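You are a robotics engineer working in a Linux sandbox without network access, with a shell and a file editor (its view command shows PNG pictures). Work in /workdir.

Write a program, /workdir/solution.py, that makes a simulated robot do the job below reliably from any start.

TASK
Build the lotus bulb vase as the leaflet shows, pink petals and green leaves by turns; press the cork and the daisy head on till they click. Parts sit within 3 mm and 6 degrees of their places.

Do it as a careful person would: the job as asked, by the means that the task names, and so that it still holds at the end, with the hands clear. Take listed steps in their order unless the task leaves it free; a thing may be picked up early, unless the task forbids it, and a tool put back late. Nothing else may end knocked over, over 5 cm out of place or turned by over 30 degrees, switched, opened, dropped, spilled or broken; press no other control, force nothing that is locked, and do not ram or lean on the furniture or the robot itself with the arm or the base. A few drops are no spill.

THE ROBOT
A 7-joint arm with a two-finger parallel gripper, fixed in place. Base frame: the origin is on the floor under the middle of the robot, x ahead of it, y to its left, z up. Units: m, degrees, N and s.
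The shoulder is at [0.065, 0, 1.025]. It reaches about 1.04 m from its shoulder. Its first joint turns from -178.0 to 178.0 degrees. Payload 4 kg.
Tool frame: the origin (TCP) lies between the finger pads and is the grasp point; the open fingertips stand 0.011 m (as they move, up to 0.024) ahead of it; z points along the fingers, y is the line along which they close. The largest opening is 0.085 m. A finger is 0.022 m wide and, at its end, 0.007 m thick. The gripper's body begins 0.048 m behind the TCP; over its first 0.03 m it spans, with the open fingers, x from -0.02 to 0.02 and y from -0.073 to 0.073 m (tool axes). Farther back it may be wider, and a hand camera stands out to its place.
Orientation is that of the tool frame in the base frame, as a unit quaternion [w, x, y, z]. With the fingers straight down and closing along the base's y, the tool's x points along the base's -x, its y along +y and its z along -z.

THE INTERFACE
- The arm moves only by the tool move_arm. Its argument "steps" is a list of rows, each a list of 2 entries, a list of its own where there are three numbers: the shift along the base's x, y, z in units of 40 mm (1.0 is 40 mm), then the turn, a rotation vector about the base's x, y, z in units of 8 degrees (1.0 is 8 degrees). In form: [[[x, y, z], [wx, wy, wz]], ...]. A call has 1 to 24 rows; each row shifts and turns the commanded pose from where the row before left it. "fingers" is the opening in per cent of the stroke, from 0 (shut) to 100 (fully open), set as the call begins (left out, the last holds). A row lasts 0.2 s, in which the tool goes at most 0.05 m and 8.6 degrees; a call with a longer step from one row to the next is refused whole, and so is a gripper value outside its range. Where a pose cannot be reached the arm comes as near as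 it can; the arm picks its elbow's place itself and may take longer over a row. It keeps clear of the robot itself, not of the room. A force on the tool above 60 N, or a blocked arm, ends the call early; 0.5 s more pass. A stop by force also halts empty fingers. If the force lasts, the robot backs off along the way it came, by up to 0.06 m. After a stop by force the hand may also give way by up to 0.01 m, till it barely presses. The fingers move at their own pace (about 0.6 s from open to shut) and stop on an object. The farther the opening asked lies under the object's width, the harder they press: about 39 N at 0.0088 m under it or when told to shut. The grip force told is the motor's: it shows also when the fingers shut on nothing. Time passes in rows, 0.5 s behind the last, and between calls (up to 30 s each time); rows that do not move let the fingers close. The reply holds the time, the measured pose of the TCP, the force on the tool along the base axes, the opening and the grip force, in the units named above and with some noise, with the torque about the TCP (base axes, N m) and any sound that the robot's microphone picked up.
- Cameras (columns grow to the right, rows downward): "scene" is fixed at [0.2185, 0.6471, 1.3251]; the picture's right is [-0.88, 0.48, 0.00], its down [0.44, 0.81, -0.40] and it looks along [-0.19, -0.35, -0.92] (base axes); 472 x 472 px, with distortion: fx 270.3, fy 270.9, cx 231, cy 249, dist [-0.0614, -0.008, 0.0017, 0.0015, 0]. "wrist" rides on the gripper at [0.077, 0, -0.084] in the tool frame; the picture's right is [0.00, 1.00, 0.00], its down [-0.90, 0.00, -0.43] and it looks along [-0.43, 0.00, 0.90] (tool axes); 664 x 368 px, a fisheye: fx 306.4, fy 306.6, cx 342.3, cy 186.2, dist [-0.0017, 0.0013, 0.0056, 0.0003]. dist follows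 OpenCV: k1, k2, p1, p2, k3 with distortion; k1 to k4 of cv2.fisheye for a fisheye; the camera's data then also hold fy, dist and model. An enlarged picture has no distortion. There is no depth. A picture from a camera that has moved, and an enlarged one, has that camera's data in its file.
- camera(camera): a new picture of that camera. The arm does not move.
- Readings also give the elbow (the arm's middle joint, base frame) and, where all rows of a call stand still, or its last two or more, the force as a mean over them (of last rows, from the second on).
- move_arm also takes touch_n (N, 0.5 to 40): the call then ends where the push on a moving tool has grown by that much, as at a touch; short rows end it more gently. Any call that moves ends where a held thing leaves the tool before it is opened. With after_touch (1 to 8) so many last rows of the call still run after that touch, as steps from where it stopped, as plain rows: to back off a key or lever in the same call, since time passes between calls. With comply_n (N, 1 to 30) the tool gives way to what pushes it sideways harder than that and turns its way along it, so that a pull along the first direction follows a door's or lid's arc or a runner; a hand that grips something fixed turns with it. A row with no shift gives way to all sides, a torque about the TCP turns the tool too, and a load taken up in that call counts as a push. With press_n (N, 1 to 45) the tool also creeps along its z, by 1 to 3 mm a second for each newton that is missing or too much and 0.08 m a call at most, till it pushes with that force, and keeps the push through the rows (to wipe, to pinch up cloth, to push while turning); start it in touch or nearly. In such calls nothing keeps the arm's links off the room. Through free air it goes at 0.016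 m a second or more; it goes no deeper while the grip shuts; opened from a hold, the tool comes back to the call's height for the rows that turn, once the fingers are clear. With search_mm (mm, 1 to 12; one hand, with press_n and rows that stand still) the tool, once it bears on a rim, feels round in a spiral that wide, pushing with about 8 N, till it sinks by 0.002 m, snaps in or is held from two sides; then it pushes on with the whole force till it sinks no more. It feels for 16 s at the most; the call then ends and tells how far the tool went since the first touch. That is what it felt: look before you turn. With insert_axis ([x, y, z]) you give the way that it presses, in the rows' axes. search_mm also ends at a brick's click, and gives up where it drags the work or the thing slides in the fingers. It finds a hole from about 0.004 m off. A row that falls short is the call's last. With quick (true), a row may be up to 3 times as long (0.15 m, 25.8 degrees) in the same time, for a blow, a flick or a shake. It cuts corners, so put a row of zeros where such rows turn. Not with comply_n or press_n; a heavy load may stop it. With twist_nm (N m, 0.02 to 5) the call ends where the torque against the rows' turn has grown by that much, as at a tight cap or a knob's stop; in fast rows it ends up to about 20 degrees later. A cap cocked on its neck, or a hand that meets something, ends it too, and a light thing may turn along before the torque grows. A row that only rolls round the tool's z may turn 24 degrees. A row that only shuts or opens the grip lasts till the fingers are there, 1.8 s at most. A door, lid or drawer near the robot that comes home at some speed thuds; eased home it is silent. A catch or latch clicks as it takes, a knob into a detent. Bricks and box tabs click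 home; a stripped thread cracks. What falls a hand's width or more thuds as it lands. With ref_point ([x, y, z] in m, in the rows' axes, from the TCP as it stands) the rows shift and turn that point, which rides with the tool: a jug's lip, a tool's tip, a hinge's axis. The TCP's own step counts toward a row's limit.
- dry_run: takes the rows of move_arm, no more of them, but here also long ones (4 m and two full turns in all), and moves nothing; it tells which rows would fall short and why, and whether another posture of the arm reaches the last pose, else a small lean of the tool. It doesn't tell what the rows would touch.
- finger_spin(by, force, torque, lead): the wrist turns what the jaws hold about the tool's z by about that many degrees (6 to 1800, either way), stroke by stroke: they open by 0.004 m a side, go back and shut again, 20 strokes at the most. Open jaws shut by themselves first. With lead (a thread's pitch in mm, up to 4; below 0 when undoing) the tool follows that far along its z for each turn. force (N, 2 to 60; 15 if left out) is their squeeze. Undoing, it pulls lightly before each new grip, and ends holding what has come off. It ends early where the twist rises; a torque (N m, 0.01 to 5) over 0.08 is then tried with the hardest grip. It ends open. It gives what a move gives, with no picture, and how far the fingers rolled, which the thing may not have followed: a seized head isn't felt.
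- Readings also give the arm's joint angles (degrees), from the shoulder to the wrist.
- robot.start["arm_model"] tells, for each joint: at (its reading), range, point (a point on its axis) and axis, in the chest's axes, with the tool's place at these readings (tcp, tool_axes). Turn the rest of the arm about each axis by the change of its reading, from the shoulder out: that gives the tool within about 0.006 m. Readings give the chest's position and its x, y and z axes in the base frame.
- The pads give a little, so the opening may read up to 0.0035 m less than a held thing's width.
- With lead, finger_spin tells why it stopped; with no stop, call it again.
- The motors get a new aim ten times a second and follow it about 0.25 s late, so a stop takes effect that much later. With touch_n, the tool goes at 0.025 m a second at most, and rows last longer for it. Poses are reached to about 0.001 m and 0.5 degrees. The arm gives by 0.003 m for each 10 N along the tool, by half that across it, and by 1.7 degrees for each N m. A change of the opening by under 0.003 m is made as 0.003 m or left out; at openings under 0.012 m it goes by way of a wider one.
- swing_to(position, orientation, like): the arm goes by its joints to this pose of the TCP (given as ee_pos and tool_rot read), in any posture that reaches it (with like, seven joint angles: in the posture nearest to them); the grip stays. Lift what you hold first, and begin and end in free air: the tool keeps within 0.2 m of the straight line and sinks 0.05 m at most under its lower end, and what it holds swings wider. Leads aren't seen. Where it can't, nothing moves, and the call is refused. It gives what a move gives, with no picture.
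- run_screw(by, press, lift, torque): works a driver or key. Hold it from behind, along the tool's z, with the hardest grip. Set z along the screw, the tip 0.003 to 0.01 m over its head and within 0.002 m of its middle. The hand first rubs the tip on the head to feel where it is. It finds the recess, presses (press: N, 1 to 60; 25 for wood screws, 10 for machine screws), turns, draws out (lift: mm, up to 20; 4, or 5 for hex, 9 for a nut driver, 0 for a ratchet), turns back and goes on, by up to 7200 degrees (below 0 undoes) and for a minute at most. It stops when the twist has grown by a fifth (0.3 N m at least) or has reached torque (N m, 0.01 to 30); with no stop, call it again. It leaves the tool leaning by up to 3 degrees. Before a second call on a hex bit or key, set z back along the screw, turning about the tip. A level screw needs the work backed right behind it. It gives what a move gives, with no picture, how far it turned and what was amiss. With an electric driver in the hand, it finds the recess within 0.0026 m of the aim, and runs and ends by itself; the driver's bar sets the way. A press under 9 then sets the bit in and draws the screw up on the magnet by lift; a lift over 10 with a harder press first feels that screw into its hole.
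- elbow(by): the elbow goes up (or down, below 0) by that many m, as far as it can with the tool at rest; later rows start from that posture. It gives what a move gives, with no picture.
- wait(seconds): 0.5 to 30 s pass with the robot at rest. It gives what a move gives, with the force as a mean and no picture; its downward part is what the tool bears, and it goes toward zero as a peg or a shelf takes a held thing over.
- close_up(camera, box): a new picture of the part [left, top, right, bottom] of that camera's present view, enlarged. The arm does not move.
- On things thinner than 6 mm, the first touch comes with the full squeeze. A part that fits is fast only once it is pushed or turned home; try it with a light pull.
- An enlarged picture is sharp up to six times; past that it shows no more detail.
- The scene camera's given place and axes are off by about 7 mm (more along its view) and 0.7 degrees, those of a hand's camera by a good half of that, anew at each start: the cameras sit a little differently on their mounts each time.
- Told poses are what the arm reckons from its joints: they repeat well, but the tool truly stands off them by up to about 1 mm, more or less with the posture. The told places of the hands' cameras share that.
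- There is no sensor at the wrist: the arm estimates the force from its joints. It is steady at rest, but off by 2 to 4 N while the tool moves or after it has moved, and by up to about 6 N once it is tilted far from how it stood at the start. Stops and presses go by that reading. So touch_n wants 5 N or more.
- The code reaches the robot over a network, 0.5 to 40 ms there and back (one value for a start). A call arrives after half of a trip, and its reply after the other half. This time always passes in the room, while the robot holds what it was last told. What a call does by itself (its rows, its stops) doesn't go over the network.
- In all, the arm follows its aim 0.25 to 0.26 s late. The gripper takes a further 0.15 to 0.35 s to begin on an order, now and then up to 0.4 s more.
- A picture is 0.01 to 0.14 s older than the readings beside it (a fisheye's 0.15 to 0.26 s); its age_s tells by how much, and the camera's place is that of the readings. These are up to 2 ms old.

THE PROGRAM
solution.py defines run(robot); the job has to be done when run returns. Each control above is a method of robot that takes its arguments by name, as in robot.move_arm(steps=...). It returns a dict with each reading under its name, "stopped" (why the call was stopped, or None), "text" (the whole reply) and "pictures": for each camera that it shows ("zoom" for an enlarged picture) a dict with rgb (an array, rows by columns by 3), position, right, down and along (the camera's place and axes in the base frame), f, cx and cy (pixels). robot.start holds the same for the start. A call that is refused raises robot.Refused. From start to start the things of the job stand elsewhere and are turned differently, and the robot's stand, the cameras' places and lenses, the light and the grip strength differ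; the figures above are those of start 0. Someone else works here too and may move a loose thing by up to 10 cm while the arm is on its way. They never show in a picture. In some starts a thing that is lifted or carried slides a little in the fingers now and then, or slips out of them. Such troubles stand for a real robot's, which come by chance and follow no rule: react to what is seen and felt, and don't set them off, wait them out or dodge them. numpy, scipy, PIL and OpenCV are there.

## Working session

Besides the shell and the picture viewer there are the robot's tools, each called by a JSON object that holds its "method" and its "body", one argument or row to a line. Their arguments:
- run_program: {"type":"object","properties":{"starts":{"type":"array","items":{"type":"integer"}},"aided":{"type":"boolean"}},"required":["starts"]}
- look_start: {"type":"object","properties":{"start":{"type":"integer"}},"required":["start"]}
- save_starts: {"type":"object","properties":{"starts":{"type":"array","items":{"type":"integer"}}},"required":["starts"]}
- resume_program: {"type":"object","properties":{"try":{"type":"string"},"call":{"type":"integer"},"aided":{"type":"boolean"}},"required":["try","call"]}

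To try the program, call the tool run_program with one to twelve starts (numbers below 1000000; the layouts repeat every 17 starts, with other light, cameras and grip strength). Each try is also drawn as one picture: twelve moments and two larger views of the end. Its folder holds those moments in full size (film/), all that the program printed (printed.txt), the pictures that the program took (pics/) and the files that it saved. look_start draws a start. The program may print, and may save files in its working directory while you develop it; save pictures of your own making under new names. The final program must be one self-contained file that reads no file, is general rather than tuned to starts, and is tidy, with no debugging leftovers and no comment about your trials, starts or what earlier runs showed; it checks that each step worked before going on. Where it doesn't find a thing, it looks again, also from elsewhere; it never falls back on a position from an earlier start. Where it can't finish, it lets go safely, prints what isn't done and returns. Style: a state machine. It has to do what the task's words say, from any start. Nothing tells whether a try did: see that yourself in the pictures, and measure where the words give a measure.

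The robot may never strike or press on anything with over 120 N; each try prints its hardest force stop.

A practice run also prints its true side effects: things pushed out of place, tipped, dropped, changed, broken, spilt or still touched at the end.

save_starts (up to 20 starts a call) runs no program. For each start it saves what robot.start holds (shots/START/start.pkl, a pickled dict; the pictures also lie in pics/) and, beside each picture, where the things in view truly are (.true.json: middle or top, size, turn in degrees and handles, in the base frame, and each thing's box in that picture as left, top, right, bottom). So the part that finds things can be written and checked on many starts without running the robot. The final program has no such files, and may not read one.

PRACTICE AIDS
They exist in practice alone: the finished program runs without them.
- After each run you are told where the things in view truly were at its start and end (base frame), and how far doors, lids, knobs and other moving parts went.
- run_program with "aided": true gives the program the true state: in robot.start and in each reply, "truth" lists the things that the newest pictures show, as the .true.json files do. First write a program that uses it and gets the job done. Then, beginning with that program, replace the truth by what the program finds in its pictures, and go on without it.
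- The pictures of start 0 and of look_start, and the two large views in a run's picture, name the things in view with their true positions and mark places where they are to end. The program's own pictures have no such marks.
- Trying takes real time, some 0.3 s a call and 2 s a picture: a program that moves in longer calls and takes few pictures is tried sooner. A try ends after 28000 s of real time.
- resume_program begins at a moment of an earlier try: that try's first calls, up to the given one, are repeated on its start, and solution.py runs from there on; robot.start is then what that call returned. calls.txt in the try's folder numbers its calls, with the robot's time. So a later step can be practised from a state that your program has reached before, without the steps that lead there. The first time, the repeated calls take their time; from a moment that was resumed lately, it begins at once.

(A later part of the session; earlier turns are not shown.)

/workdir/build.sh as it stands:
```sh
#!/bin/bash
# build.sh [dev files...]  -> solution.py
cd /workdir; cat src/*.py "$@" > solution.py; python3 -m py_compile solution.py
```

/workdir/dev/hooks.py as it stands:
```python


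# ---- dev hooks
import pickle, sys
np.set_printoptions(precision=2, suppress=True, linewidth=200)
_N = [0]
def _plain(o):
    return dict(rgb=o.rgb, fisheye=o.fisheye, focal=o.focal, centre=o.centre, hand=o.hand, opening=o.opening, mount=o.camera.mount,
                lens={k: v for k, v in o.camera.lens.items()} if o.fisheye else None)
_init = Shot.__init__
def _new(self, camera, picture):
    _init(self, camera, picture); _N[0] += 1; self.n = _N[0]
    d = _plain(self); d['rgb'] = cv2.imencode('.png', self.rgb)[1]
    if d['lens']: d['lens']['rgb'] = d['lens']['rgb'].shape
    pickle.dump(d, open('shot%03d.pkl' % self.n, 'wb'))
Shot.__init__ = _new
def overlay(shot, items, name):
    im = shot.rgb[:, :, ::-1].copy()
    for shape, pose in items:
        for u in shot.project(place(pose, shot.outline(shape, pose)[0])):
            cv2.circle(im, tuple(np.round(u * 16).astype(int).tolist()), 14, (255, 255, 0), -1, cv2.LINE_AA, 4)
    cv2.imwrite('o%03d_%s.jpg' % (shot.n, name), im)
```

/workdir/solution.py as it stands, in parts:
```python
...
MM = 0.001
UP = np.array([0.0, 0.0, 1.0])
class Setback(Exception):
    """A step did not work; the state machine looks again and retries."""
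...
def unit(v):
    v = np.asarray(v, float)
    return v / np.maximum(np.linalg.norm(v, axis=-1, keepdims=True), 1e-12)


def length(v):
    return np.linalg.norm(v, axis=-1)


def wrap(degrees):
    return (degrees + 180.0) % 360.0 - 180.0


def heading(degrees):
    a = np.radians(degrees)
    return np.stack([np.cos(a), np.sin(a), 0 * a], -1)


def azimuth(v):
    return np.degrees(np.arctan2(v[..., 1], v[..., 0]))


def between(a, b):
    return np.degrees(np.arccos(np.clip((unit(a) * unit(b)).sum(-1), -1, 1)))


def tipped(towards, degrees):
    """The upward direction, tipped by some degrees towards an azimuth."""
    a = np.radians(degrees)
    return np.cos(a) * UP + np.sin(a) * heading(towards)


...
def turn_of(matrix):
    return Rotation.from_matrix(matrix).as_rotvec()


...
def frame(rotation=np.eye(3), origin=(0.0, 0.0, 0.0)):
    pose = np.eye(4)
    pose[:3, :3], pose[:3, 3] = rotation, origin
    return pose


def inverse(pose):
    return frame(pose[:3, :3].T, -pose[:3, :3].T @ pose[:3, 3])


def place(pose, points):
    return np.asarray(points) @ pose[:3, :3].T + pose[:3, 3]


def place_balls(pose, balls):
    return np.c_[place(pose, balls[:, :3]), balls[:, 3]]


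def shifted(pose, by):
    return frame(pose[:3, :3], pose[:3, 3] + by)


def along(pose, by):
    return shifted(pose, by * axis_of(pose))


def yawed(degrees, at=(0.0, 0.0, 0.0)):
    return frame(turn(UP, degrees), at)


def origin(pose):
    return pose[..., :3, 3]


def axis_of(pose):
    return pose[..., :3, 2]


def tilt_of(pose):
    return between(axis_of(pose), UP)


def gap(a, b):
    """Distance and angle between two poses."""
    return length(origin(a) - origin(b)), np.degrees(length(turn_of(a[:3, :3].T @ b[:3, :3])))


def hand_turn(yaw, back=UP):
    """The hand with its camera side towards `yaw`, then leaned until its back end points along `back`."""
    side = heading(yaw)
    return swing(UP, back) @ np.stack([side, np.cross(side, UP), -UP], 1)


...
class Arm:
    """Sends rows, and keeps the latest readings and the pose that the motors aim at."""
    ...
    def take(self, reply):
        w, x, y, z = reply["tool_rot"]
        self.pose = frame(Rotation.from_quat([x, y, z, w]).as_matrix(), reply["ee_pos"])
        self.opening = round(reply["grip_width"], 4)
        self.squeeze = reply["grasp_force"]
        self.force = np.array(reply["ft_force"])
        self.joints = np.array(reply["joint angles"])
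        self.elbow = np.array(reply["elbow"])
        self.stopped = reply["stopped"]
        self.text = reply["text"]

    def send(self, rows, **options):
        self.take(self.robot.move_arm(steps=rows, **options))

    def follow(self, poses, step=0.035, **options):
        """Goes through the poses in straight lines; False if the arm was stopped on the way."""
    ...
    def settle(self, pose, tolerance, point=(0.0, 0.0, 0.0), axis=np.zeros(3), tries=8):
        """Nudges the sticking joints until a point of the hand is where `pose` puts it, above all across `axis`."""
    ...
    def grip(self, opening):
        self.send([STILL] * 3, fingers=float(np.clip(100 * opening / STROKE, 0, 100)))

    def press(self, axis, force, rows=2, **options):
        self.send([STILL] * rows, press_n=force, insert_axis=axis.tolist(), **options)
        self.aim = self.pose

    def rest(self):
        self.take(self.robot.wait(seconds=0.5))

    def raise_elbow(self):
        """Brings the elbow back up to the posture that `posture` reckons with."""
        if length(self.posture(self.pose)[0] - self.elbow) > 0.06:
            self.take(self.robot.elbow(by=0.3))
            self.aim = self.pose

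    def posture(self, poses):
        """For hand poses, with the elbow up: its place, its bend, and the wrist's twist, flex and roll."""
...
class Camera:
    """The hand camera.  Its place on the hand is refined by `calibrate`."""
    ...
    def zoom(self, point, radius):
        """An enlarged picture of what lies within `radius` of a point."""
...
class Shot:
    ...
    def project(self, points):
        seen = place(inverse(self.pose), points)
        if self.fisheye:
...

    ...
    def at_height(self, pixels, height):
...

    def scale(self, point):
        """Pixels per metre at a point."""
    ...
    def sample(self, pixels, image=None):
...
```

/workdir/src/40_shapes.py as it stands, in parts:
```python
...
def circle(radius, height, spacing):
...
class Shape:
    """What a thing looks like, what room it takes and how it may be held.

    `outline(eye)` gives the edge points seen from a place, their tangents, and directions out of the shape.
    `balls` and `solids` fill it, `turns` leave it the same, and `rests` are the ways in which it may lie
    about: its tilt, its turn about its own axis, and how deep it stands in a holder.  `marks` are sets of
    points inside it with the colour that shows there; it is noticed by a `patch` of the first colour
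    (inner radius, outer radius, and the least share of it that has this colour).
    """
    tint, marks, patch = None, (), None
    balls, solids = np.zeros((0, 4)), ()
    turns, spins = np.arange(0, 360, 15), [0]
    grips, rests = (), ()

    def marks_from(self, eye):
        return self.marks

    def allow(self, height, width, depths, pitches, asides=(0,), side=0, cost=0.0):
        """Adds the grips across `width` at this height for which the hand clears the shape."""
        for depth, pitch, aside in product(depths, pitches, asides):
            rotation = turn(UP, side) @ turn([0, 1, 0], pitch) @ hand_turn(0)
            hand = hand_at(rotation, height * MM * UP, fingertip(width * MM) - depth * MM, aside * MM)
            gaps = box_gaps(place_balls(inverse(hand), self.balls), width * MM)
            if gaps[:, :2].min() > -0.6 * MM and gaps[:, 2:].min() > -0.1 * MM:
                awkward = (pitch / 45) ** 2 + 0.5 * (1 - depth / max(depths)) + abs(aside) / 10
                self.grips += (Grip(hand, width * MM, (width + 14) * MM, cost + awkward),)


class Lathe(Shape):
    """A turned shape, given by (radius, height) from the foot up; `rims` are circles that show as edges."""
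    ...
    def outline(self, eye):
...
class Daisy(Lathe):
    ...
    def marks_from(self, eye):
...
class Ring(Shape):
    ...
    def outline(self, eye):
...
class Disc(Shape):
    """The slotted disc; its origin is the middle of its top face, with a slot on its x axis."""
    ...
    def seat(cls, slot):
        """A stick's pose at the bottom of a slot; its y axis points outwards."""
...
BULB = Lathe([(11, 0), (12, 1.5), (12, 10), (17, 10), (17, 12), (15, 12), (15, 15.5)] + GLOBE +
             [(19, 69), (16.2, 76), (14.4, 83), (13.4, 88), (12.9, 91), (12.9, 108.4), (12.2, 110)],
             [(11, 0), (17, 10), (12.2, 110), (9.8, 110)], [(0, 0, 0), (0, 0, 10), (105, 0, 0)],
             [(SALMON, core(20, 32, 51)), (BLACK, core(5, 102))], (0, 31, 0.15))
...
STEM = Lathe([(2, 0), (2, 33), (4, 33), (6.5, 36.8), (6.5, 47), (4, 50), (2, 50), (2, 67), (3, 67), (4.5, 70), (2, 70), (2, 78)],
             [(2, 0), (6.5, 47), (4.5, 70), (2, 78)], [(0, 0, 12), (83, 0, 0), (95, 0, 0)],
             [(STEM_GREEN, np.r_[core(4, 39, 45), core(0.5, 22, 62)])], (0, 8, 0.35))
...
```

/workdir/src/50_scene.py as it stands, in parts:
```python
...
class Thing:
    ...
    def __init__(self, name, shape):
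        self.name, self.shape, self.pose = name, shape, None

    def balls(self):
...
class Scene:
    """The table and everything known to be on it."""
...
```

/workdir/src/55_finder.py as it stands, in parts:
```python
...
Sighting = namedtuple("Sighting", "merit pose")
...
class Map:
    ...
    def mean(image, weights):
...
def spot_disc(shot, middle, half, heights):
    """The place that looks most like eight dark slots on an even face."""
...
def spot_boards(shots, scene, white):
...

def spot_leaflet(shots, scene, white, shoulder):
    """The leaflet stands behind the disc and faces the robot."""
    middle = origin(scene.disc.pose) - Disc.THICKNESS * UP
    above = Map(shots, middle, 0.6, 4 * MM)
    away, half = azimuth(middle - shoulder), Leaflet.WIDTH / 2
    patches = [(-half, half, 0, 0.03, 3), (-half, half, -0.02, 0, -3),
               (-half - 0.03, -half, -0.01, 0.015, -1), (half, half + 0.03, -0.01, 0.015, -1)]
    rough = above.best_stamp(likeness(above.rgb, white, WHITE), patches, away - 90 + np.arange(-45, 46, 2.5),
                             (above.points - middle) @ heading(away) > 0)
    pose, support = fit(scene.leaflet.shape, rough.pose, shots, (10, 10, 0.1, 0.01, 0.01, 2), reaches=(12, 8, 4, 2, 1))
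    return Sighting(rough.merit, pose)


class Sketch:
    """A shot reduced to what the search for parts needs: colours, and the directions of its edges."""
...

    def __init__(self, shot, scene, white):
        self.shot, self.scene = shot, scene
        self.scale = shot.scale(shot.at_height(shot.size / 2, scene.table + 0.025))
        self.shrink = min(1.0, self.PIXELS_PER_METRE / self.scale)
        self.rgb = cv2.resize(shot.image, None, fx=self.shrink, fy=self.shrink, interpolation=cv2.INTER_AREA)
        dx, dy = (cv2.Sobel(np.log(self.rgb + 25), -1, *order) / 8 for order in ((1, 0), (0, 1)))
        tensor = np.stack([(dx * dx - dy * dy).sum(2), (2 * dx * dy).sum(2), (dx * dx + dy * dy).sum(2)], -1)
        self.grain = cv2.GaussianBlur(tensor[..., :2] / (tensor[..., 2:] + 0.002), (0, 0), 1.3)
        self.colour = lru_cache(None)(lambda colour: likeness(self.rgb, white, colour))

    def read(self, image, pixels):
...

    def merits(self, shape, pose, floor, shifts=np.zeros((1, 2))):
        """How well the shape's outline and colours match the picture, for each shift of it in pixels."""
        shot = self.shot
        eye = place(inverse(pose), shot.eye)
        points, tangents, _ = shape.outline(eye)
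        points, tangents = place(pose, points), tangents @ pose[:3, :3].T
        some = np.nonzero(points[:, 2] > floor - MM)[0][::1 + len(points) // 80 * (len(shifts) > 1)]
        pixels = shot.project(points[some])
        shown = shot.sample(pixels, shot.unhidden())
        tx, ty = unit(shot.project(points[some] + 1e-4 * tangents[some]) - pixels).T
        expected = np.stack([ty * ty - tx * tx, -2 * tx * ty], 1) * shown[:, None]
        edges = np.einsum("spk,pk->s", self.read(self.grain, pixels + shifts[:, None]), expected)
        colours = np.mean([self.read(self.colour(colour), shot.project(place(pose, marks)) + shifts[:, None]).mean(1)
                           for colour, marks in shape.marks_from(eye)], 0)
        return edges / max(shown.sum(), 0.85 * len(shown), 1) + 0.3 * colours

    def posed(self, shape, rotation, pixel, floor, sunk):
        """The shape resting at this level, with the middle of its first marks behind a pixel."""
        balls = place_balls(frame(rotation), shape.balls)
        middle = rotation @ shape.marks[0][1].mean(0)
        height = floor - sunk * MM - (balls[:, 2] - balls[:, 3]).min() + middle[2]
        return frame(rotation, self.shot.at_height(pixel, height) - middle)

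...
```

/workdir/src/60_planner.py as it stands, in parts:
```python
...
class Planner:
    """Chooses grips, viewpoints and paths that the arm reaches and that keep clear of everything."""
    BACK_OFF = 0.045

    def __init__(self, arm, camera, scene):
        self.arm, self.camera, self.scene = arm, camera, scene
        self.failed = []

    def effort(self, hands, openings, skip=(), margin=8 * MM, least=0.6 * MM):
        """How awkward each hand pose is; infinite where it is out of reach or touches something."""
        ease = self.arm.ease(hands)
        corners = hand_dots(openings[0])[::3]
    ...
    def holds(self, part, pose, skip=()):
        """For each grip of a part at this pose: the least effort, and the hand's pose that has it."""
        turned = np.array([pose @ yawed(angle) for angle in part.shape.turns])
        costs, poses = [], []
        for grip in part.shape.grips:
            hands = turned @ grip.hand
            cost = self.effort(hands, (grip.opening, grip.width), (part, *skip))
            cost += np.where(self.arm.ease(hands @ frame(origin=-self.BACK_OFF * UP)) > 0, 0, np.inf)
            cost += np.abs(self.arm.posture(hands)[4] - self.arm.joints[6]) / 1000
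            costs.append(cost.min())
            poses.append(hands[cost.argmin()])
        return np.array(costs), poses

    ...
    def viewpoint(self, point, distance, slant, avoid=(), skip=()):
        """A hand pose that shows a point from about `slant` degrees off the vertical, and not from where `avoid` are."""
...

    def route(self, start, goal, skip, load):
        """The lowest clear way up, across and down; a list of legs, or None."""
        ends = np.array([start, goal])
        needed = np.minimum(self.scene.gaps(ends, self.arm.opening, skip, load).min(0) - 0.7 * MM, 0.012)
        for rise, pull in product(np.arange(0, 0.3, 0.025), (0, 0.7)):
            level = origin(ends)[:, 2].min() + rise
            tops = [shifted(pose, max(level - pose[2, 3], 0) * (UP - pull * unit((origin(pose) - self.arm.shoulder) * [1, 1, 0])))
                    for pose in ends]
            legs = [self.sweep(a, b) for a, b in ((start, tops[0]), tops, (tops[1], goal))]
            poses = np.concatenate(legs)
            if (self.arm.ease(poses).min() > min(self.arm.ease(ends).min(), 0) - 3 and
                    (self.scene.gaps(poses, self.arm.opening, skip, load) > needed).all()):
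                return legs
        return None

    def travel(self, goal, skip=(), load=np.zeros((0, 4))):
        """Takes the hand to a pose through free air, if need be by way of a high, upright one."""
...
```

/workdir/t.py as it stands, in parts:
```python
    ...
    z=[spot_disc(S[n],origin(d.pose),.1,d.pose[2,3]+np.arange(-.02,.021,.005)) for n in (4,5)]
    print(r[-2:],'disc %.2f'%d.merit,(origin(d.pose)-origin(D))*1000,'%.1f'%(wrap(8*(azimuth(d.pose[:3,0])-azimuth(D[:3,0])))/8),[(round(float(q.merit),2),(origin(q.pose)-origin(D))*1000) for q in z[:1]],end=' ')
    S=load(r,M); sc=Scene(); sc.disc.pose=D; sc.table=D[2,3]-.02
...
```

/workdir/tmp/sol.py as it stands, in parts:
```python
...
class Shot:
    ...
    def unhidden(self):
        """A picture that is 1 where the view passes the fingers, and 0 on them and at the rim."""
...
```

```bash
cd /workdir
python3 - <<'E'
s=open('src/40_shapes.py').read()
s=s.replace('''    `balls` and `solids` fill it, `turns` leave it the same, and `rests` are the ways in which it may lie
    about: its tilt, its turn about its own axis, and how deep it stands in a holder.''','''    `balls` and `solids` fill it, `turns` leave it the same to the fingers, and `rests` are the ways in which it
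    may lie about: its tilt, its turn about its own axis, and how deep it stands in a holder.''')
s=s.replace("turns, spins = np.arange(0, 360, 15), [0]","turns, spins = np.arange(360), [0]")
s=s.replace('''    def marks_from(self, eye):
        return self.marks

''','''    def marks_from(self, eye):
        return self.marks

    def middle(self, pose):
        return place(pose, 0.5 * (self.balls[:, :3].min(0) + self.balls[:, :3].max(0)))

    def extent(self):
        return (length(self.balls[:, :3] - self.middle(frame())) + self.balls[:, 3]).max()

    def twin(self, pose, like):
        """Of the poses that differ from `pose` only by one of the shape's turns, the nearest to `like`."""
        twins = pose @ np.array([yawed(angle) for angle in self.turns])
        return twins[(twins[:, :3, :3] * like[:3, :3]).sum((1, 2)).argmax()]

''')
open('src/40_shapes.py','w').write(s)

s=open('src/60_planner.py').read()
s=s.replace("for angle in part.shape.turns])","for angle in part.shape.turns if angle % 15 == 0])")
s=s.replace('''    def route(self, start, goal, skip, load):
        """The lowest clear way up, across and down; a list of legs, or None."""''','''    def route(self, start, goal, skip, load):
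        """A clear way up, across and down, as a list of legs; a load is kept low and an empty hand high."""''')
s=s.replace('''            level = origin(ends)[:, 2].min() + rise
            tops = [shifted(pose, max(level - pose[2, 3], 0)''','''            height = max(origin(ends)[:, 2].min(), lowest) + rise
            tops = [shifted(pose, max(height - pose[2, 3], 0)''')
s=s.replace('''        for rise, pull in product''','''        lowest = self.scene.table + (0 if len(load) or gap(start, goal)[0] < 0.04 else self.HEADROOM)
        for rise, pull in product''')
s=s.replace("    BACK_OFF = 0.045\n","    BACK_OFF, HEADROOM = 0.045, 0.16\n")
open('src/60_planner.py','w').write(s)

s=open('src/55_finder.py').read()
a=s.index("    def merits("); b=s.index("    def posed(")
s=s[:a]+'''    def merits(self, shape, pose, floor, shifts=np.zeros((1, 2)), screen=None):
        """How well the shape's outline and colours match the picture, for each shift of it in pixels."""
        shot = self.shot
        eye = place(inverse(pose), shot.eye)
        points, tangents, _ = shape.outline(eye)
        points, tangents = place(pose, points), tangents @ pose[:3, :3].T
        some = np.nonzero(points[:, 2] > floor - MM)[0][::1 + len(points) // 80 * (len(shifts) > 1)]
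        pixels = shot.project(points[some])
        shown = shot.sample(pixels, shot.unhidden())
        if screen is not None:
            shown = shown * ~screen(points[some], shot.eye)
        tx, ty = unit(shot.project(points[some] + 1e-4 * tangents[some]) - pixels).T
        expected = np.stack([ty * ty - tx * tx, -2 * tx * ty], 1) * shown[:, None]
        edges = np.einsum("spk,pk->s", self.read(self.grain, pixels + shifts[:, None]), expected)
        colours = np.mean([self.read(self.colour(colour), shot.project(place(pose, marks)) + shifts[:, None]).mean(1)
                           for colour, marks in shape.marks_from(eye)], 0)
        return edges / max(shown.sum(), (0.85 if screen is None else 0.25) * len(shown), 1) + 0.3 * colours

'''+s[b:]
s=s.replace('''    def __init__(self, shot, scene, white):
        self.shot, self.scene = shot, scene
        self.scale = shot.scale(shot.at_height(shot.size / 2, scene.table + 0.025))''','''    def __init__(self, shot, scene, white, height=None):
        self.shot, self.scene = shot, scene
        self.scale = shot.scale(shot.at_height(shot.size / 2, height or scene.table + 0.025))''')
open('src/55_finder.py','w').write(s)
E
cat > src/65_lookout.py <<'E'


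# ----------------------------------------------------------------------------------- lookout

class Lookout:
    """Takes the camera about to find things, and keeps the scene up to date."""
    SURE, LIKELY = 0.72, 0.55

    def __init__(self, planner):
        self.planner, self.arm, self.camera, self.scene = planner, planner.arm, planner.camera, planner.scene
        self.white = None

    def overview(self, bearing):
        spot = self.arm.shoulder + 0.47 * heading(bearing) + 0.095 * UP
        self.planner.travel(frame(hand_turn(bearing, tipped(bearing + 180, 30)), spot))
        self.arm.rest()
        return self.camera.wide()

    def view(self, point, radius, distance, slant, avoid=(), skip=()):
        self.planner.travel(self.planner.viewpoint(point, distance, slant, avoid, skip))
        self.arm.rest()
        return self.camera.zoom(point, radius)

    def find_disc(self):
        """Sweeps the table until the disc shows; returns the overview that has it."""
        heights = self.arm.shoulder[2] - np.arange(0.16, 0.34, 0.015)
        for bearing in (45, 15, 75, -15, 105):
            wide = self.overview(bearing)
            rough = spot_disc(wide, self.arm.shoulder + 0.58 * heading(bearing), 0.32, heights)
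            if rough.pose is None:
                continue
            close = self.camera.zoom(origin(rough.pose), 0.11)
            merit, pose = spot_disc(close, origin(rough.pose), 0.13, rough.pose[2, 3] + np.arange(-0.03, 0.031, 0.006))
            if merit > 1.3:
                self.set_disc(fit(Disc(), pose, [close], (5, 5, 8, 0.01, 0.01, 3), reaches=(5, 3, 1.5, 1))[0])
                self.white = np.median(close.sample(close.project(place(pose, circle(35 * MM, 0, 5 * MM)[0]))), 0)
                return wide
        raise Setback("the disc is nowhere to be seen")

    def set_disc(self, pose):
        self.scene.disc.pose, self.scene.table = pose, pose[2, 3] - Disc.THICKNESS

    def find_fixtures(self, overviews):
        scene = self.scene
        scene.leaflet.pose = spot_leaflet(overviews, scene, self.white, self.arm.shoulder).pose
        for board, sighting in zip(scene.boards, spot_boards(overviews, scene, self.white)):
            board.pose = sighting.pose

    def calibrate(self):
        """Looks at the disc from all round, which tells where the camera sits and where the disc is."""
        disc, shots, sightings = self.scene.disc, [], []
        for _ in range(5):
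            shot = self.view(origin(disc.pose), 0.09, 0.25, 33, [shot.eye for shot in shots], (disc,))
            merit, rough = spot_disc(shot, origin(disc.pose), 0.11, disc.pose[2, 3] + np.arange(-0.012, 0.013, 0.006))
            if merit < 1.3:
                raise Setback("the disc is not where it was")
            rough = rough @ yawed(45 * round(wrap(azimuth(disc.pose[:3, 0]) - azimuth(rough[:3, 0])) / 45))
            shots.append(shot)
            sightings.append(fit(disc.shape, rough, [shot], (5, 5, 6, 3, 3, 3), reaches=(4, 3, 1.5, 0.5, 0.3))[0])
        self.set_disc(self.camera.calibrate(shots, sightings))

    def survey(self):
        scene = self.scene
        overviews = [self.find_disc()]
        bearing = azimuth(origin(scene.disc.pose) - self.arm.shoulder)
        overviews += [self.overview(bearing + aside) for aside in (22, -25)]
        self.find_fixtures(overviews)
        self.calibrate()
        self.find_fixtures(overviews)
        sticks, trimmings = (board.pose for board in scene.boards)
        shots = [self.view(place(sticks, 0.03 * UP), 0.15, 0.36, 25)]
        shots.append(self.view(place(sticks, 0.03 * UP), 0.15, 0.36, 25, [shots[0].eye]))
        shots += [self.view(place(trimmings, [x, y, 0.01]), 0.15, 0.36, 15)
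                  for x, y in ((-0.08, -0.08), (0.08, -0.08), (0.08, 0.14), (-0.08, 0.14))]
        self.enter(shots)

    def enter(self, shots):
        """Gives the parts that have no place the best sightings in these pictures."""
        scene = self.scene
        sketches = [Sketch(shot, scene, self.white) for shot in shots]
        for large in (True, False):
            missing = {part.shape: part for part in scene.parts if part.pose is None and (part.shape is BULB) == large}
            found = [(merit, shape, pose) for shape, part in missing.items() for sketch in sketches
                     for merit, pose in sketch.sightings(part) if merit > self.SURE]
            for _, shape, pose in sorted(found, key=first, reverse=True):
                taken = any(length(shape.middle(pose) - other.shape.middle(other.pose)) < 0.012
                            for other in scene.parts if other.pose is not None)
                unplaced = [part for part in scene.parts if part.shape is shape and part.pose is None]
                if unplaced and not taken:
                    unplaced[0].pose = pose

    def search(self, part, around):
        """Looks for a part from two sides, first round a point and then ever farther over the table."""
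        scene = self.scene
        middle = np.r_[around[:2], scene.table + 0.015]
        grid = middle + 0.16 * np.array(list(product(range(-4, 5), range(-4, 5), [0])))
        reach = length((grid - self.arm.shoulder)[:, :2])
        usable = (reach > 0.3) & (reach < 0.92) & (length(grid - origin(scene.disc.pose)) < 0.55)
        for spot in sorted(grid[usable], key=lambda spot: length(spot - middle)) or [middle]:
            eyes = []
            for slant in (15, 30):
                try:
                    shot = self.view(spot, 0.14, 0.34, slant, eyes)
                except Setback:
                    break
                eyes.append(shot.eye)
                self.enter([shot])
                if part.pose is not None:
                    return
        raise Setback(f"the {part.name} is nowhere to be seen")

    def confirm(self, part):
        """Measures a loose part anew from close by; False, and its place forgotten, if it is not there."""
        middle = part.shape.middle(part.pose)
        self.arm.rest()
        shot = self.camera.zoom(middle, part.shape.extent() + 0.015)
        sketch = Sketch(shot, self.scene, self.white)
        merit, pose = max(sketch.sightings(part, middle) + [Sighting(0.0, None)], key=first)
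        part.pose = pose if merit > self.LIKELY else None
        return part.pose is not None

    def measure(self, part, slack, about=None, shot=None):
        """Fits a part near the place that it is thought to have, and tells how well it shows there."""
        middle = part.shape.middle(part.pose)
        shot = shot or self.camera.zoom(middle, part.shape.extent() + 0.008)
        screen = self.scene.screen(part)
        pose = fit(part.shape, part.pose, [shot], slack, about, screen, (3, 2, 1, 0.5, 0.3))[0]
        merit = Sketch(shot, self.scene, self.white, middle[2]).merits(part.shape, pose, self.scene.table, screen=screen)
        return Sighting(merit[0], pose)
E
cat > src/70_job.py <<'E'


# --------------------------------------------------------------------------------------- job

# What a part is fitted to, its seats in that thing's frame, how far it slides in, how far short of the seat
# it may be let go, whether it clicks, and how far aside it is held so that the camera sees past it.
Fitting = namedtuple("Fitting", "base seats entry spare clicks aside")

FITTINGS = {
    "large ring": Fitting("disc", [frame(origin=3.8 * MM * UP)], 8 * MM, 0.5 * MM, False, 0.0),
    "bulb": Fitting("disc", [frame(origin=-2 * MM * UP)], 10 * MM, 0.0, False, 0.0),
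    "small ring": Fitting("bulb", [frame(origin=78 * MM * UP)], 35 * MM, 1.5 * MM, False, 0.0),
    "cork": Fitting("bulb", [frame(origin=100 * MM * UP)], 10 * MM, 0.0, True, 0.015),
    "petal": Fitting("disc", [Disc.seat(slot) for slot in (0, 2, 4, 6)], Disc.SLOT_DEPTH, 0.0, False, 0.0),
    "leaf": Fitting("disc", [Disc.seat(slot) for slot in (1, 3, 5, 7)], Disc.SLOT_DEPTH, 0.0, False, 0.0),
    "stem": Fitting("cork", [frame(origin=7 * MM * UP)], 15 * MM, 0.0, False, 0.0),
    "daisy": Fitting("stem", [frame(origin=70 * MM * UP)], 8 * MM, 0.0, True, 0.03),
}


class Job:
    """The state machine.  Each state is a method that returns the next state, or None at the end."""
    HOVER = 14 * MM

    def __init__(self, robot):
        self.arm, self.scene = Arm(robot), Scene()
        self.camera = Camera(self.arm)
        self.planner = Planner(self.arm, self.camera, self.scene)
        self.lookout = Lookout(self.planner)
        self.seated = {}
        self.part = self.plan = self.held = self.seat = None
        self.setbacks = 0

    @property
    def fitting(self):
        return FITTINGS[self.part.name]

    def named(self, name):
        return next(thing for thing in [self.scene.disc] + self.scene.parts if thing.name == name)

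    def goal(self, part, seat):
        fitting = FITTINGS[part.name]
        return self.named(fitting.base).pose @ fitting.seats[seat]

    def free_seats(self, name):
        taken = [seat for part, seat in self.seated.items() if part.name == name]
        return [seat for seat in range(len(FITTINGS[name].seats)) if seat not in taken]

    def move_along(self, thing, pose):
        """Gives a thing a new pose, and with it everything that is fitted to it."""
        for part in self.seated:
            if FITTINGS[part.name].base == thing.name:
                self.move_along(part, pose @ inverse(thing.pose) @ part.pose)
        thing.pose = pose

    def sight(self, base):
        """Measures a thing of the vase, and before it those that it stands on, from where the hand is."""
        scene = self.scene
        if base is scene.disc:
            slots = [2 * seat + odd for odd, name in enumerate(("petal", "leaf")) for seat in self.free_seats(name)]
            shot = self.camera.zoom(origin(base.pose), 0.075)
            pose, support = fit(Disc(range(8) if len(slots) < 3 else slots), base.pose, [shot], (2, 2, 1, 0.2, 0.2, 2),
                                screen=scene.screen(base), reaches=(3, 2, 1, 0.5, 0.3))
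            if support < 0.4:
                raise Setback("the disc is not where it was")
        else:
            self.sight(self.named(FITTINGS[base.name].base))
            slack = (0.3, 0.3, 0.5, 2, 2, 0.1) if base.shape is STEM else (0.5, 0.5, 0.5, 0.3, 0.3, 0.1)
            merit, pose = self.lookout.measure(base, slack)
            if merit < 0.4:
                raise Setback(f"the {base.name} is not where it was")
        self.move_along(base, pose)

    def hand_for(self, back):
        """The hand's pose that holds the part this far short of its target."""
        target = self.plan.target if self.seat is None else self.goal(self.part, self.seat)
        target = self.part.shape.twin(target, self.plan.release @ self.held)
        return along(target, back) @ inverse(self.held)

    def short(self):
        """How far the held part is short of its target."""
        target = self.hand_for(0) @ self.held
        return (origin(self.arm.pose @ self.held) - origin(target)) @ axis_of(target)

    def holding(self):
        return self.held is not None and abs(self.arm.opening - self.plan.grip.width + MM) < 4 * MM

    def survey(self):
        self.scene.table = self.arm.pose[2, 3] - 0.2
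        self.arm.raise_elbow()
        self.lookout.survey()
        return self.choose

    def choose(self):
        waiting = [part for part in self.scene.parts if part not in self.seated]
        if not waiting:
            return self.leave
        alike = [part for part in waiting if part.name == waiting[0].name]
        self.part = next((part for part in alike if part.pose is not None), alike[0])
        return self.approach if self.part.pose is not None else self.locate

    def locate(self):
        self.lookout.search(self.part, origin(self.scene.disc.pose) if self.part.last is None else self.part.last)
        return self.approach

    def approach(self):
        part, planner = self.part, self.planner
        seats = self.free_seats(part.name)
        goals = [self.goal(part, seat) for seat in seats]
        plan = planner.plan(part, goals, self.fitting.spare)
        self.seat = next((seat for seat, goal in zip(seats, goals) if goal is plan.target), None)
        self.arm.grip(plan.grip.opening)
        planner.travel(along(plan.hand, -planner.BACK_OFF))
        part.last = part.shape.middle(part.pose)
        if not self.lookout.confirm(part):
            return self.locate
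        hand = part.shape.twin(part.pose, plan.hand @ inverse(plan.grip.hand)) @ plan.grip.hand
        distance, angle = gap(hand, plan.hand)
        if distance > 8 * MM or angle > 10 or np.isinf(planner.effort(hand[None], (plan.grip.opening,), (part,))[0]):
            return self.approach
        self.plan = plan._replace(hand=hand)
        return self.grasp

    def grasp(self):
        arm, part, hand = self.arm, self.part, self.plan.hand
        arm.follow([along(hand, -0.035), along(hand, -0.022)], step=0.01)
        arm.follow([along(hand, -3 * MM)], step=4 * MM, touch_n=7)
        if not arm.stopped:
            arm.settle(along(hand, -3 * MM), 0.4 * MM, axis=axis_of(hand))
            arm.follow([hand], step=1.5 * MM, touch_n=7)
        if gap(arm.pose, hand)[0] > 2 * MM:
            raise Setback(f"the fingers met something on the way to the {part.name}")
        held = inverse(arm.pose) @ part.pose
        self.held = shifted(held, [0, -place(held, origin(self.plan.grip.hand) * UP)[1], 0])
        arm.grip(self.plan.grip.width - 9 * MM)
        if not self.holding():
            raise Setback(f"the fingers missed the {part.name}")
        way = axis_of(part.pose) if tilt_of(part.pose) < 24 else UP
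        if not arm.follow([shifted(arm.aim, 0.022 * way)], step=4 * MM) or not self.holding():
            raise Setback(f"the {part.name} did not come along")
        return self.carry

    def carry(self):
        arm, part = self.arm, self.part
        fitting = self.fitting
        hover = self.hand_for(self.HOVER + (fitting.entry if self.seat is not None else 0))
        aside = shifted(hover, -fitting.aside * unit(hover[:3, 0] * [1, 1, 0]))
        self.planner.travel(aside, (part,), place_balls(self.held, part.shape.balls))
        arm.rest()
        if not self.holding():
            raise Setback(f"the {part.name} slipped out")
        part.pose = arm.pose @ self.held
        merit, pose = self.lookout.measure(part, (3, 0.4, 3, 1, 6, 4), arm.pose)
        if merit < 0.4:
            raise Setback(f"the {part.name} does not show in the fingers")
        part.pose, self.held = pose, inverse(arm.pose) @ pose
        if self.seat is None:
            return self.set_down
        self.sight(self.named(fitting.base))
        return self.insert

    def set_down(self):
        self.arm.follow([self.hand_for(6 * MM)], step=5 * MM)
        self.arm.follow([self.hand_for(-MM)], step=1.5 * MM, touch_n=5)
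        return self.release

    def insert(self):
        arm, fitting = self.arm, self.fitting
        above = self.hand_for(fitting.entry + 3 * MM)
        axis = axis_of(above @ self.held)
        arm.follow([along(above, -5 * MM), above], step=5 * MM)
        arm.settle(above, 0.25 * MM, origin(self.held), axis)
        arm.follow([self.hand_for(fitting.spare - MM)], step=2 * MM, touch_n=6)
        if self.short() > fitting.entry - 1.5 * MM:
            arm.press(-axis, 10, search_mm=3)
        if not self.holding():
            raise Setback(f"the {self.part.name} slipped out")
        return self.press if fitting.clicks else self.release

    def press(self):
        arm = self.arm
        axis = axis_of(self.hand_for(0) @ self.held)
        for force in (15, 25, 35, 45):
            arm.press(-axis, force, rows=8)
            if "click" in arm.text:
                break
        arm.press(-axis, 3, rows=4)
        return self.release

    def release(self):
        arm, part = self.arm, self.part
        part.pose, self.held = arm.pose @ self.held, None
        arm.grip(self.plan.grip.opening)
        arm.follow([along(arm.aim, -0.01)], step=4 * MM)
        arm.follow([along(arm.aim, 0.01 - self.planner.BACK_OFF)], step=0.012)
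        return self.check if self.seat is not None else self.approach

    def check(self):
        part = self.part
        self.arm.rest()
        self.sight(self.named(self.fitting.base))
        merit, pose = self.lookout.measure(part, (1, 1, 3, 3, 3, 3))
        goal = part.shape.twin(self.goal(part, self.seat), pose)
        part.pose = pose
        self.seated[part] = self.seat
        return self.choose

    def leave(self):
        self.lookout.overview(azimuth(origin(self.scene.disc.pose) - self.arm.shoulder))

    def recover(self, setback):
        print(setback)
        return None


def run(robot):
    job = Job(robot)
    state = job.survey
    while state is not None:
        try:
            state = state()
        except (Setback, robot.Refused) as setback:
            state = job.recover(setback)
E
sed -i 's/self.name, self.shape, self.pose = name, shape, None/self.name, self.shape, self.pose, self.last = name, shape, None, None/' src/50_scene.py
cat > dev/log.py <<'E'

import time as _time, re as _re, functools as _ft
_LOG = open('log.txt', 'w'); _J = [None]; _C = [0]
def L(*a):
    print(*a, file=_LOG, flush=True)
class _Spy:
    def __init__(s, r): s.r = r
    def __getattr__(s, k):
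        f = getattr(s.r, k)
        if k in ('start', 'Refused'): return f
        def g(**kw):
            _C[0] += 1
            r = f(**kw)
            if k == 'move_arm':
                opts = {a: b for a, b in kw.items() if a not in ('steps', 'insert_axis')}
                extra = [l for l in r['text'].split('\n') if not _re.match(r'(time|ee_pos|tool_rot|ft_force|torque|grip_width|grasp_force|joint angles|elbow|chest)', l)]
                if r['stopped'] or opts or any('sound' in l or 'heard' in l for l in extra):
                    L('     #%d' % _C[0], len(kw['steps']), opts, 'z%.1f' % (r['ee_pos'][2] * 1000), 'F', r['ft_force'], 'w%.1f' % (r['grip_width'] * 1000), r['grasp_force'], '|', r['stopped'], '|', ' '.join(extra)[:260])
            return r
        return g
def _wrap(cls, name, post):
    f = getattr(cls, name)
    @_ft.wraps(f)
    def g(self, *a, **k):
        r = f(self, *a, **k); post(self, r, *a, **k); return r
    setattr(cls, name, g)
def _d(a, b):
    m = inverse(a) @ b
    return '%s mm %s deg' % (np.round(origin(m) * 1000, 2), np.round(np.degrees(turn_of(m[:3, :3])), 1))
_last = [None]
_wrap(Camera, 'zoom', lambda s, r, *a, **k: _last.__setitem__(0, r))
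def _post_measure(s, r, part, *a, **k):
    L('   measure', part.name, '%.2f' % r.merit, _d(part.pose, r.pose), 'shot', _last[0].n); overlay(_last[0], [(part.shape, r.pose)], part.name.replace(' ', ''))
_wrap(Lookout, 'measure', _post_measure)
def _post_confirm(s, r, part, *a, **k):
    L('   confirm', part.name, r, '' if not r else '%s tilt %.1f moved %s' % (np.round(part.shape.middle(part.pose) * 1000, 1), tilt_of(part.pose), np.round((part.shape.middle(part.pose) - part.last) * 1000, 1)), 'shot', _last[0].n)
    if r: overlay(_last[0], [(part.shape, part.pose)], 'c_' + part.name.replace(' ', ''))
_wrap(Lookout, 'confirm', _post_confirm)
_wrap(Lookout, 'enter', lambda s, r, *a: L('   missing', [p.name for p in s.scene.parts if p.pose is None]))
_wrap(Planner, 'plan', lambda s, r, part, *a: L('   plan w%.0f cost %.2f lean %.0f->%.0f roll %.0f->%.0f final %s' % (r.grip.width * 1000, r.grip.cost, between(-axis_of(r.hand), UP), between(-axis_of(r.release), UP), s.arm.posture(r.hand)[4], s.arm.posture(r.release)[4], r.final), np.round(origin(r.grip.hand) * 1000, 1)))
_fit0 = fit
def fit(shape, guess, *a, **k):
    r = _fit0(shape, guess, *a, **k)
    if isinstance(shape, Disc): L('   disc %.2f' % r[1], _d(guess, r[0]), 'shot', _last[0].n)
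    return r
def _state(job):
    sc = job.scene; things = [sc.disc, sc.leaflet] + sc.boards + sc.parts
    return dict(things=[{k: v for k, v in vars(t).items() if k != 'shape'} for t in things], table=sc.table, mount=job.camera.mount, white=job.lookout.white,
                seated={sc.parts.index(p): s for p, s in job.seated.items()}, shoulder=job.arm.shoulder, links=job.arm.links, aim=job.arm.aim, n=_N[0], call=_C[0], lens=job.camera.lens)
def _restore(job, d):
    sc = job.scene
    for t, v in zip([sc.disc, sc.leaflet] + sc.boards + sc.parts, d['things']): vars(t).update(v)
    sc.table = d['table']; job.camera.mount = d['mount']; job.lookout.white = d['white']; job.seated = {sc.parts[i]: s for i, s in d['seated'].items()}
    job.arm.aim = d['aim']; _N[0] = d['n']; _C[0] = d['call']
def _logged(name):
    f = getattr(Job, name)
    @_ft.wraps(f)
    def g(self, *a):
        L('%s %s #%d cpu %.0f' % (name.upper(), self.part.name if self.part else '', _C[0], _time.process_time()), *a)
        if name == 'recover': print('SETBACK', _C[0], *a)
        if name == 'choose':
            d = _state(self); d['lens'] = dict(d['lens'], rgb=np.zeros(d['lens']['rgb'].shape[:2] + (0,))); pickle.dump(d, open('ck%03d.pkl' % _C[0], 'wb'))
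            if len(self.seated) >= globals().get('STOP_AFTER', 99): return None
        if name in ('press', 'release') and self.held is not None: L('   short %.2f' % (self.short() * 1000))
        r = f(self, *a)
        if name == 'check' and self.part.pose is not None: L('   off', _d(self.part.shape.twin(self.goal(self.part, self.seat), self.part.pose), self.part.pose))
        return r
    setattr(Job, name, g)
for _n in 'survey choose locate approach grasp carry align set_down insert press push_home release check inspect leave recover back_out give_up'.split():
    if hasattr(Job, _n): _logged(_n)
_run0 = run
def run(robot):
    if 'CHECKPOINT' in globals():
        import base64; d = pickle.loads(base64.b64decode(CHECKPOINT))
        def _ainit(s, r):
            s.robot = r; s.shoulder = d['shoulder']; s.links = d['links']; s.take(r.wait(seconds=.5)); s.aim = s.pose
        def _cinit(s, arm): s.arm = arm; s.lens = d['lens']
        Arm.__init__ = _ainit; Camera.__init__ = _cinit
        def _survey(self): _restore(self, d); return self.choose
        Job.survey = _survey
    _run0(_Spy(robot)); print('calls', _C[0], 'shots', _N[0], 'cpu %.0f' % _time.process_time())
E
./build.sh dev/hooks.py dev/log.py; python3 -c "
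import ast,sys; print(len(open('solution.py').read().splitlines()))"
```

```text
1722
```

{"method": "run_program", "body": {
  "starts": [5]
}}

```text
start 5: the program ran to its end; ended at 324 s after 230 calls; force stops 0; side effects: none; picture: runs/017_start5/film.png
truly, at the start (base frame, m): slotted lotus disc middle [0.506, 0.338, 0.774], turned -49.0 degrees; pink craft stick petal middle [0.206, 0.471, 0.812], turned 51.0 degrees; green craft stick leaf middle [0.282, 0.41, 0.801], turned 51.0 degrees; pink craft stick petal middle [0.295, 0.502, 0.812], turned 51.0 degrees; green craft stick leaf middle [0.243, 0.441, 0.801], turned 51.0 degrees; pink craft stick petal middle [0.323, 0.377, 0.812], turned 51.0 degrees; green craft stick leaf middle [0.255, 0.535, 0.801], turned 51.0 degrees; pink craft stick petal middle [0.373, 0.44, 0.812], turned 51.0 degrees; green craft stick leaf middle [0.332, 0.472, 0.801], turned 51.0 degrees; large pearl ring middle [0.524, 0.121, 0.779], turned -46.0 degrees; dabbed bulb middle [0.602, 0.191, 0.825], turned -46.0 degrees; small pearl ring middle [0.572, 0.071, 0.778], turned -46.0 degrees; flower stem middle [0.662, 0.151, 0.807], turned -46.0 degrees; cork middle [0.584, -0.013, 0.779], turned -67.0 degrees; daisy head middle [0.65, 0.049, 0.779], turned -46.0 degrees; lotus leaflet middle [0.622, 0.532, 0.893], turned -41.0 degrees
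truly, at the end (base frame, m): slotted lotus disc middle [0.506, 0.338, 0.774], turned -49.0 degrees; pink craft stick petal middle [0.206, 0.471, 0.812], turned 51.0 degrees; green craft stick leaf middle [0.282, 0.41, 0.801], turned 51.0 degrees; pink craft stick petal middle [0.501, 0.273, 0.811], turned -4.0 degrees; green craft stick leaf middle [0.243, 0.441, 0.801], turned 51.0 degrees; green craft stick leaf middle [0.255, 0.535, 0.801], turned 51.0 degrees; pink craft stick petal middle [0.389, 0.367, 0.761], turned 140.0 degrees; green craft stick leaf middle [0.332, 0.472, 0.801], turned 51.0 degrees; large pearl ring middle [0.505, 0.338, 0.784], turned -27.0 degrees; dabbed bulb middle [0.505, 0.338, 0.833], turned -32.0 degrees; flower stem middle [0.662, 0.151, 0.807], turned -46.0 degrees; cork middle [0.506, 0.338, 0.89], turned -27.0 degrees; daisy head middle [0.65, 0.049, 0.779], turned -46.0 degrees; lotus leaflet middle [0.622, 0.532, 0.893], turned -41.0 degrees; petal board middle [0.288, 0.457, 0.769], turned -39.0 degrees; trimmings board middle [0.601, 0.106, 0.77], turned -46.0 degrees
SETBACK 230 the hand did not get where it should (stopped in row 7: the held thing left the tool; the commanded pose is now the measured one)
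the hand did not get where it should (stopped in row 7: the held thing left the tool; the commanded pose is now the measured one)
calls 230 shots 53 cpu 41
```

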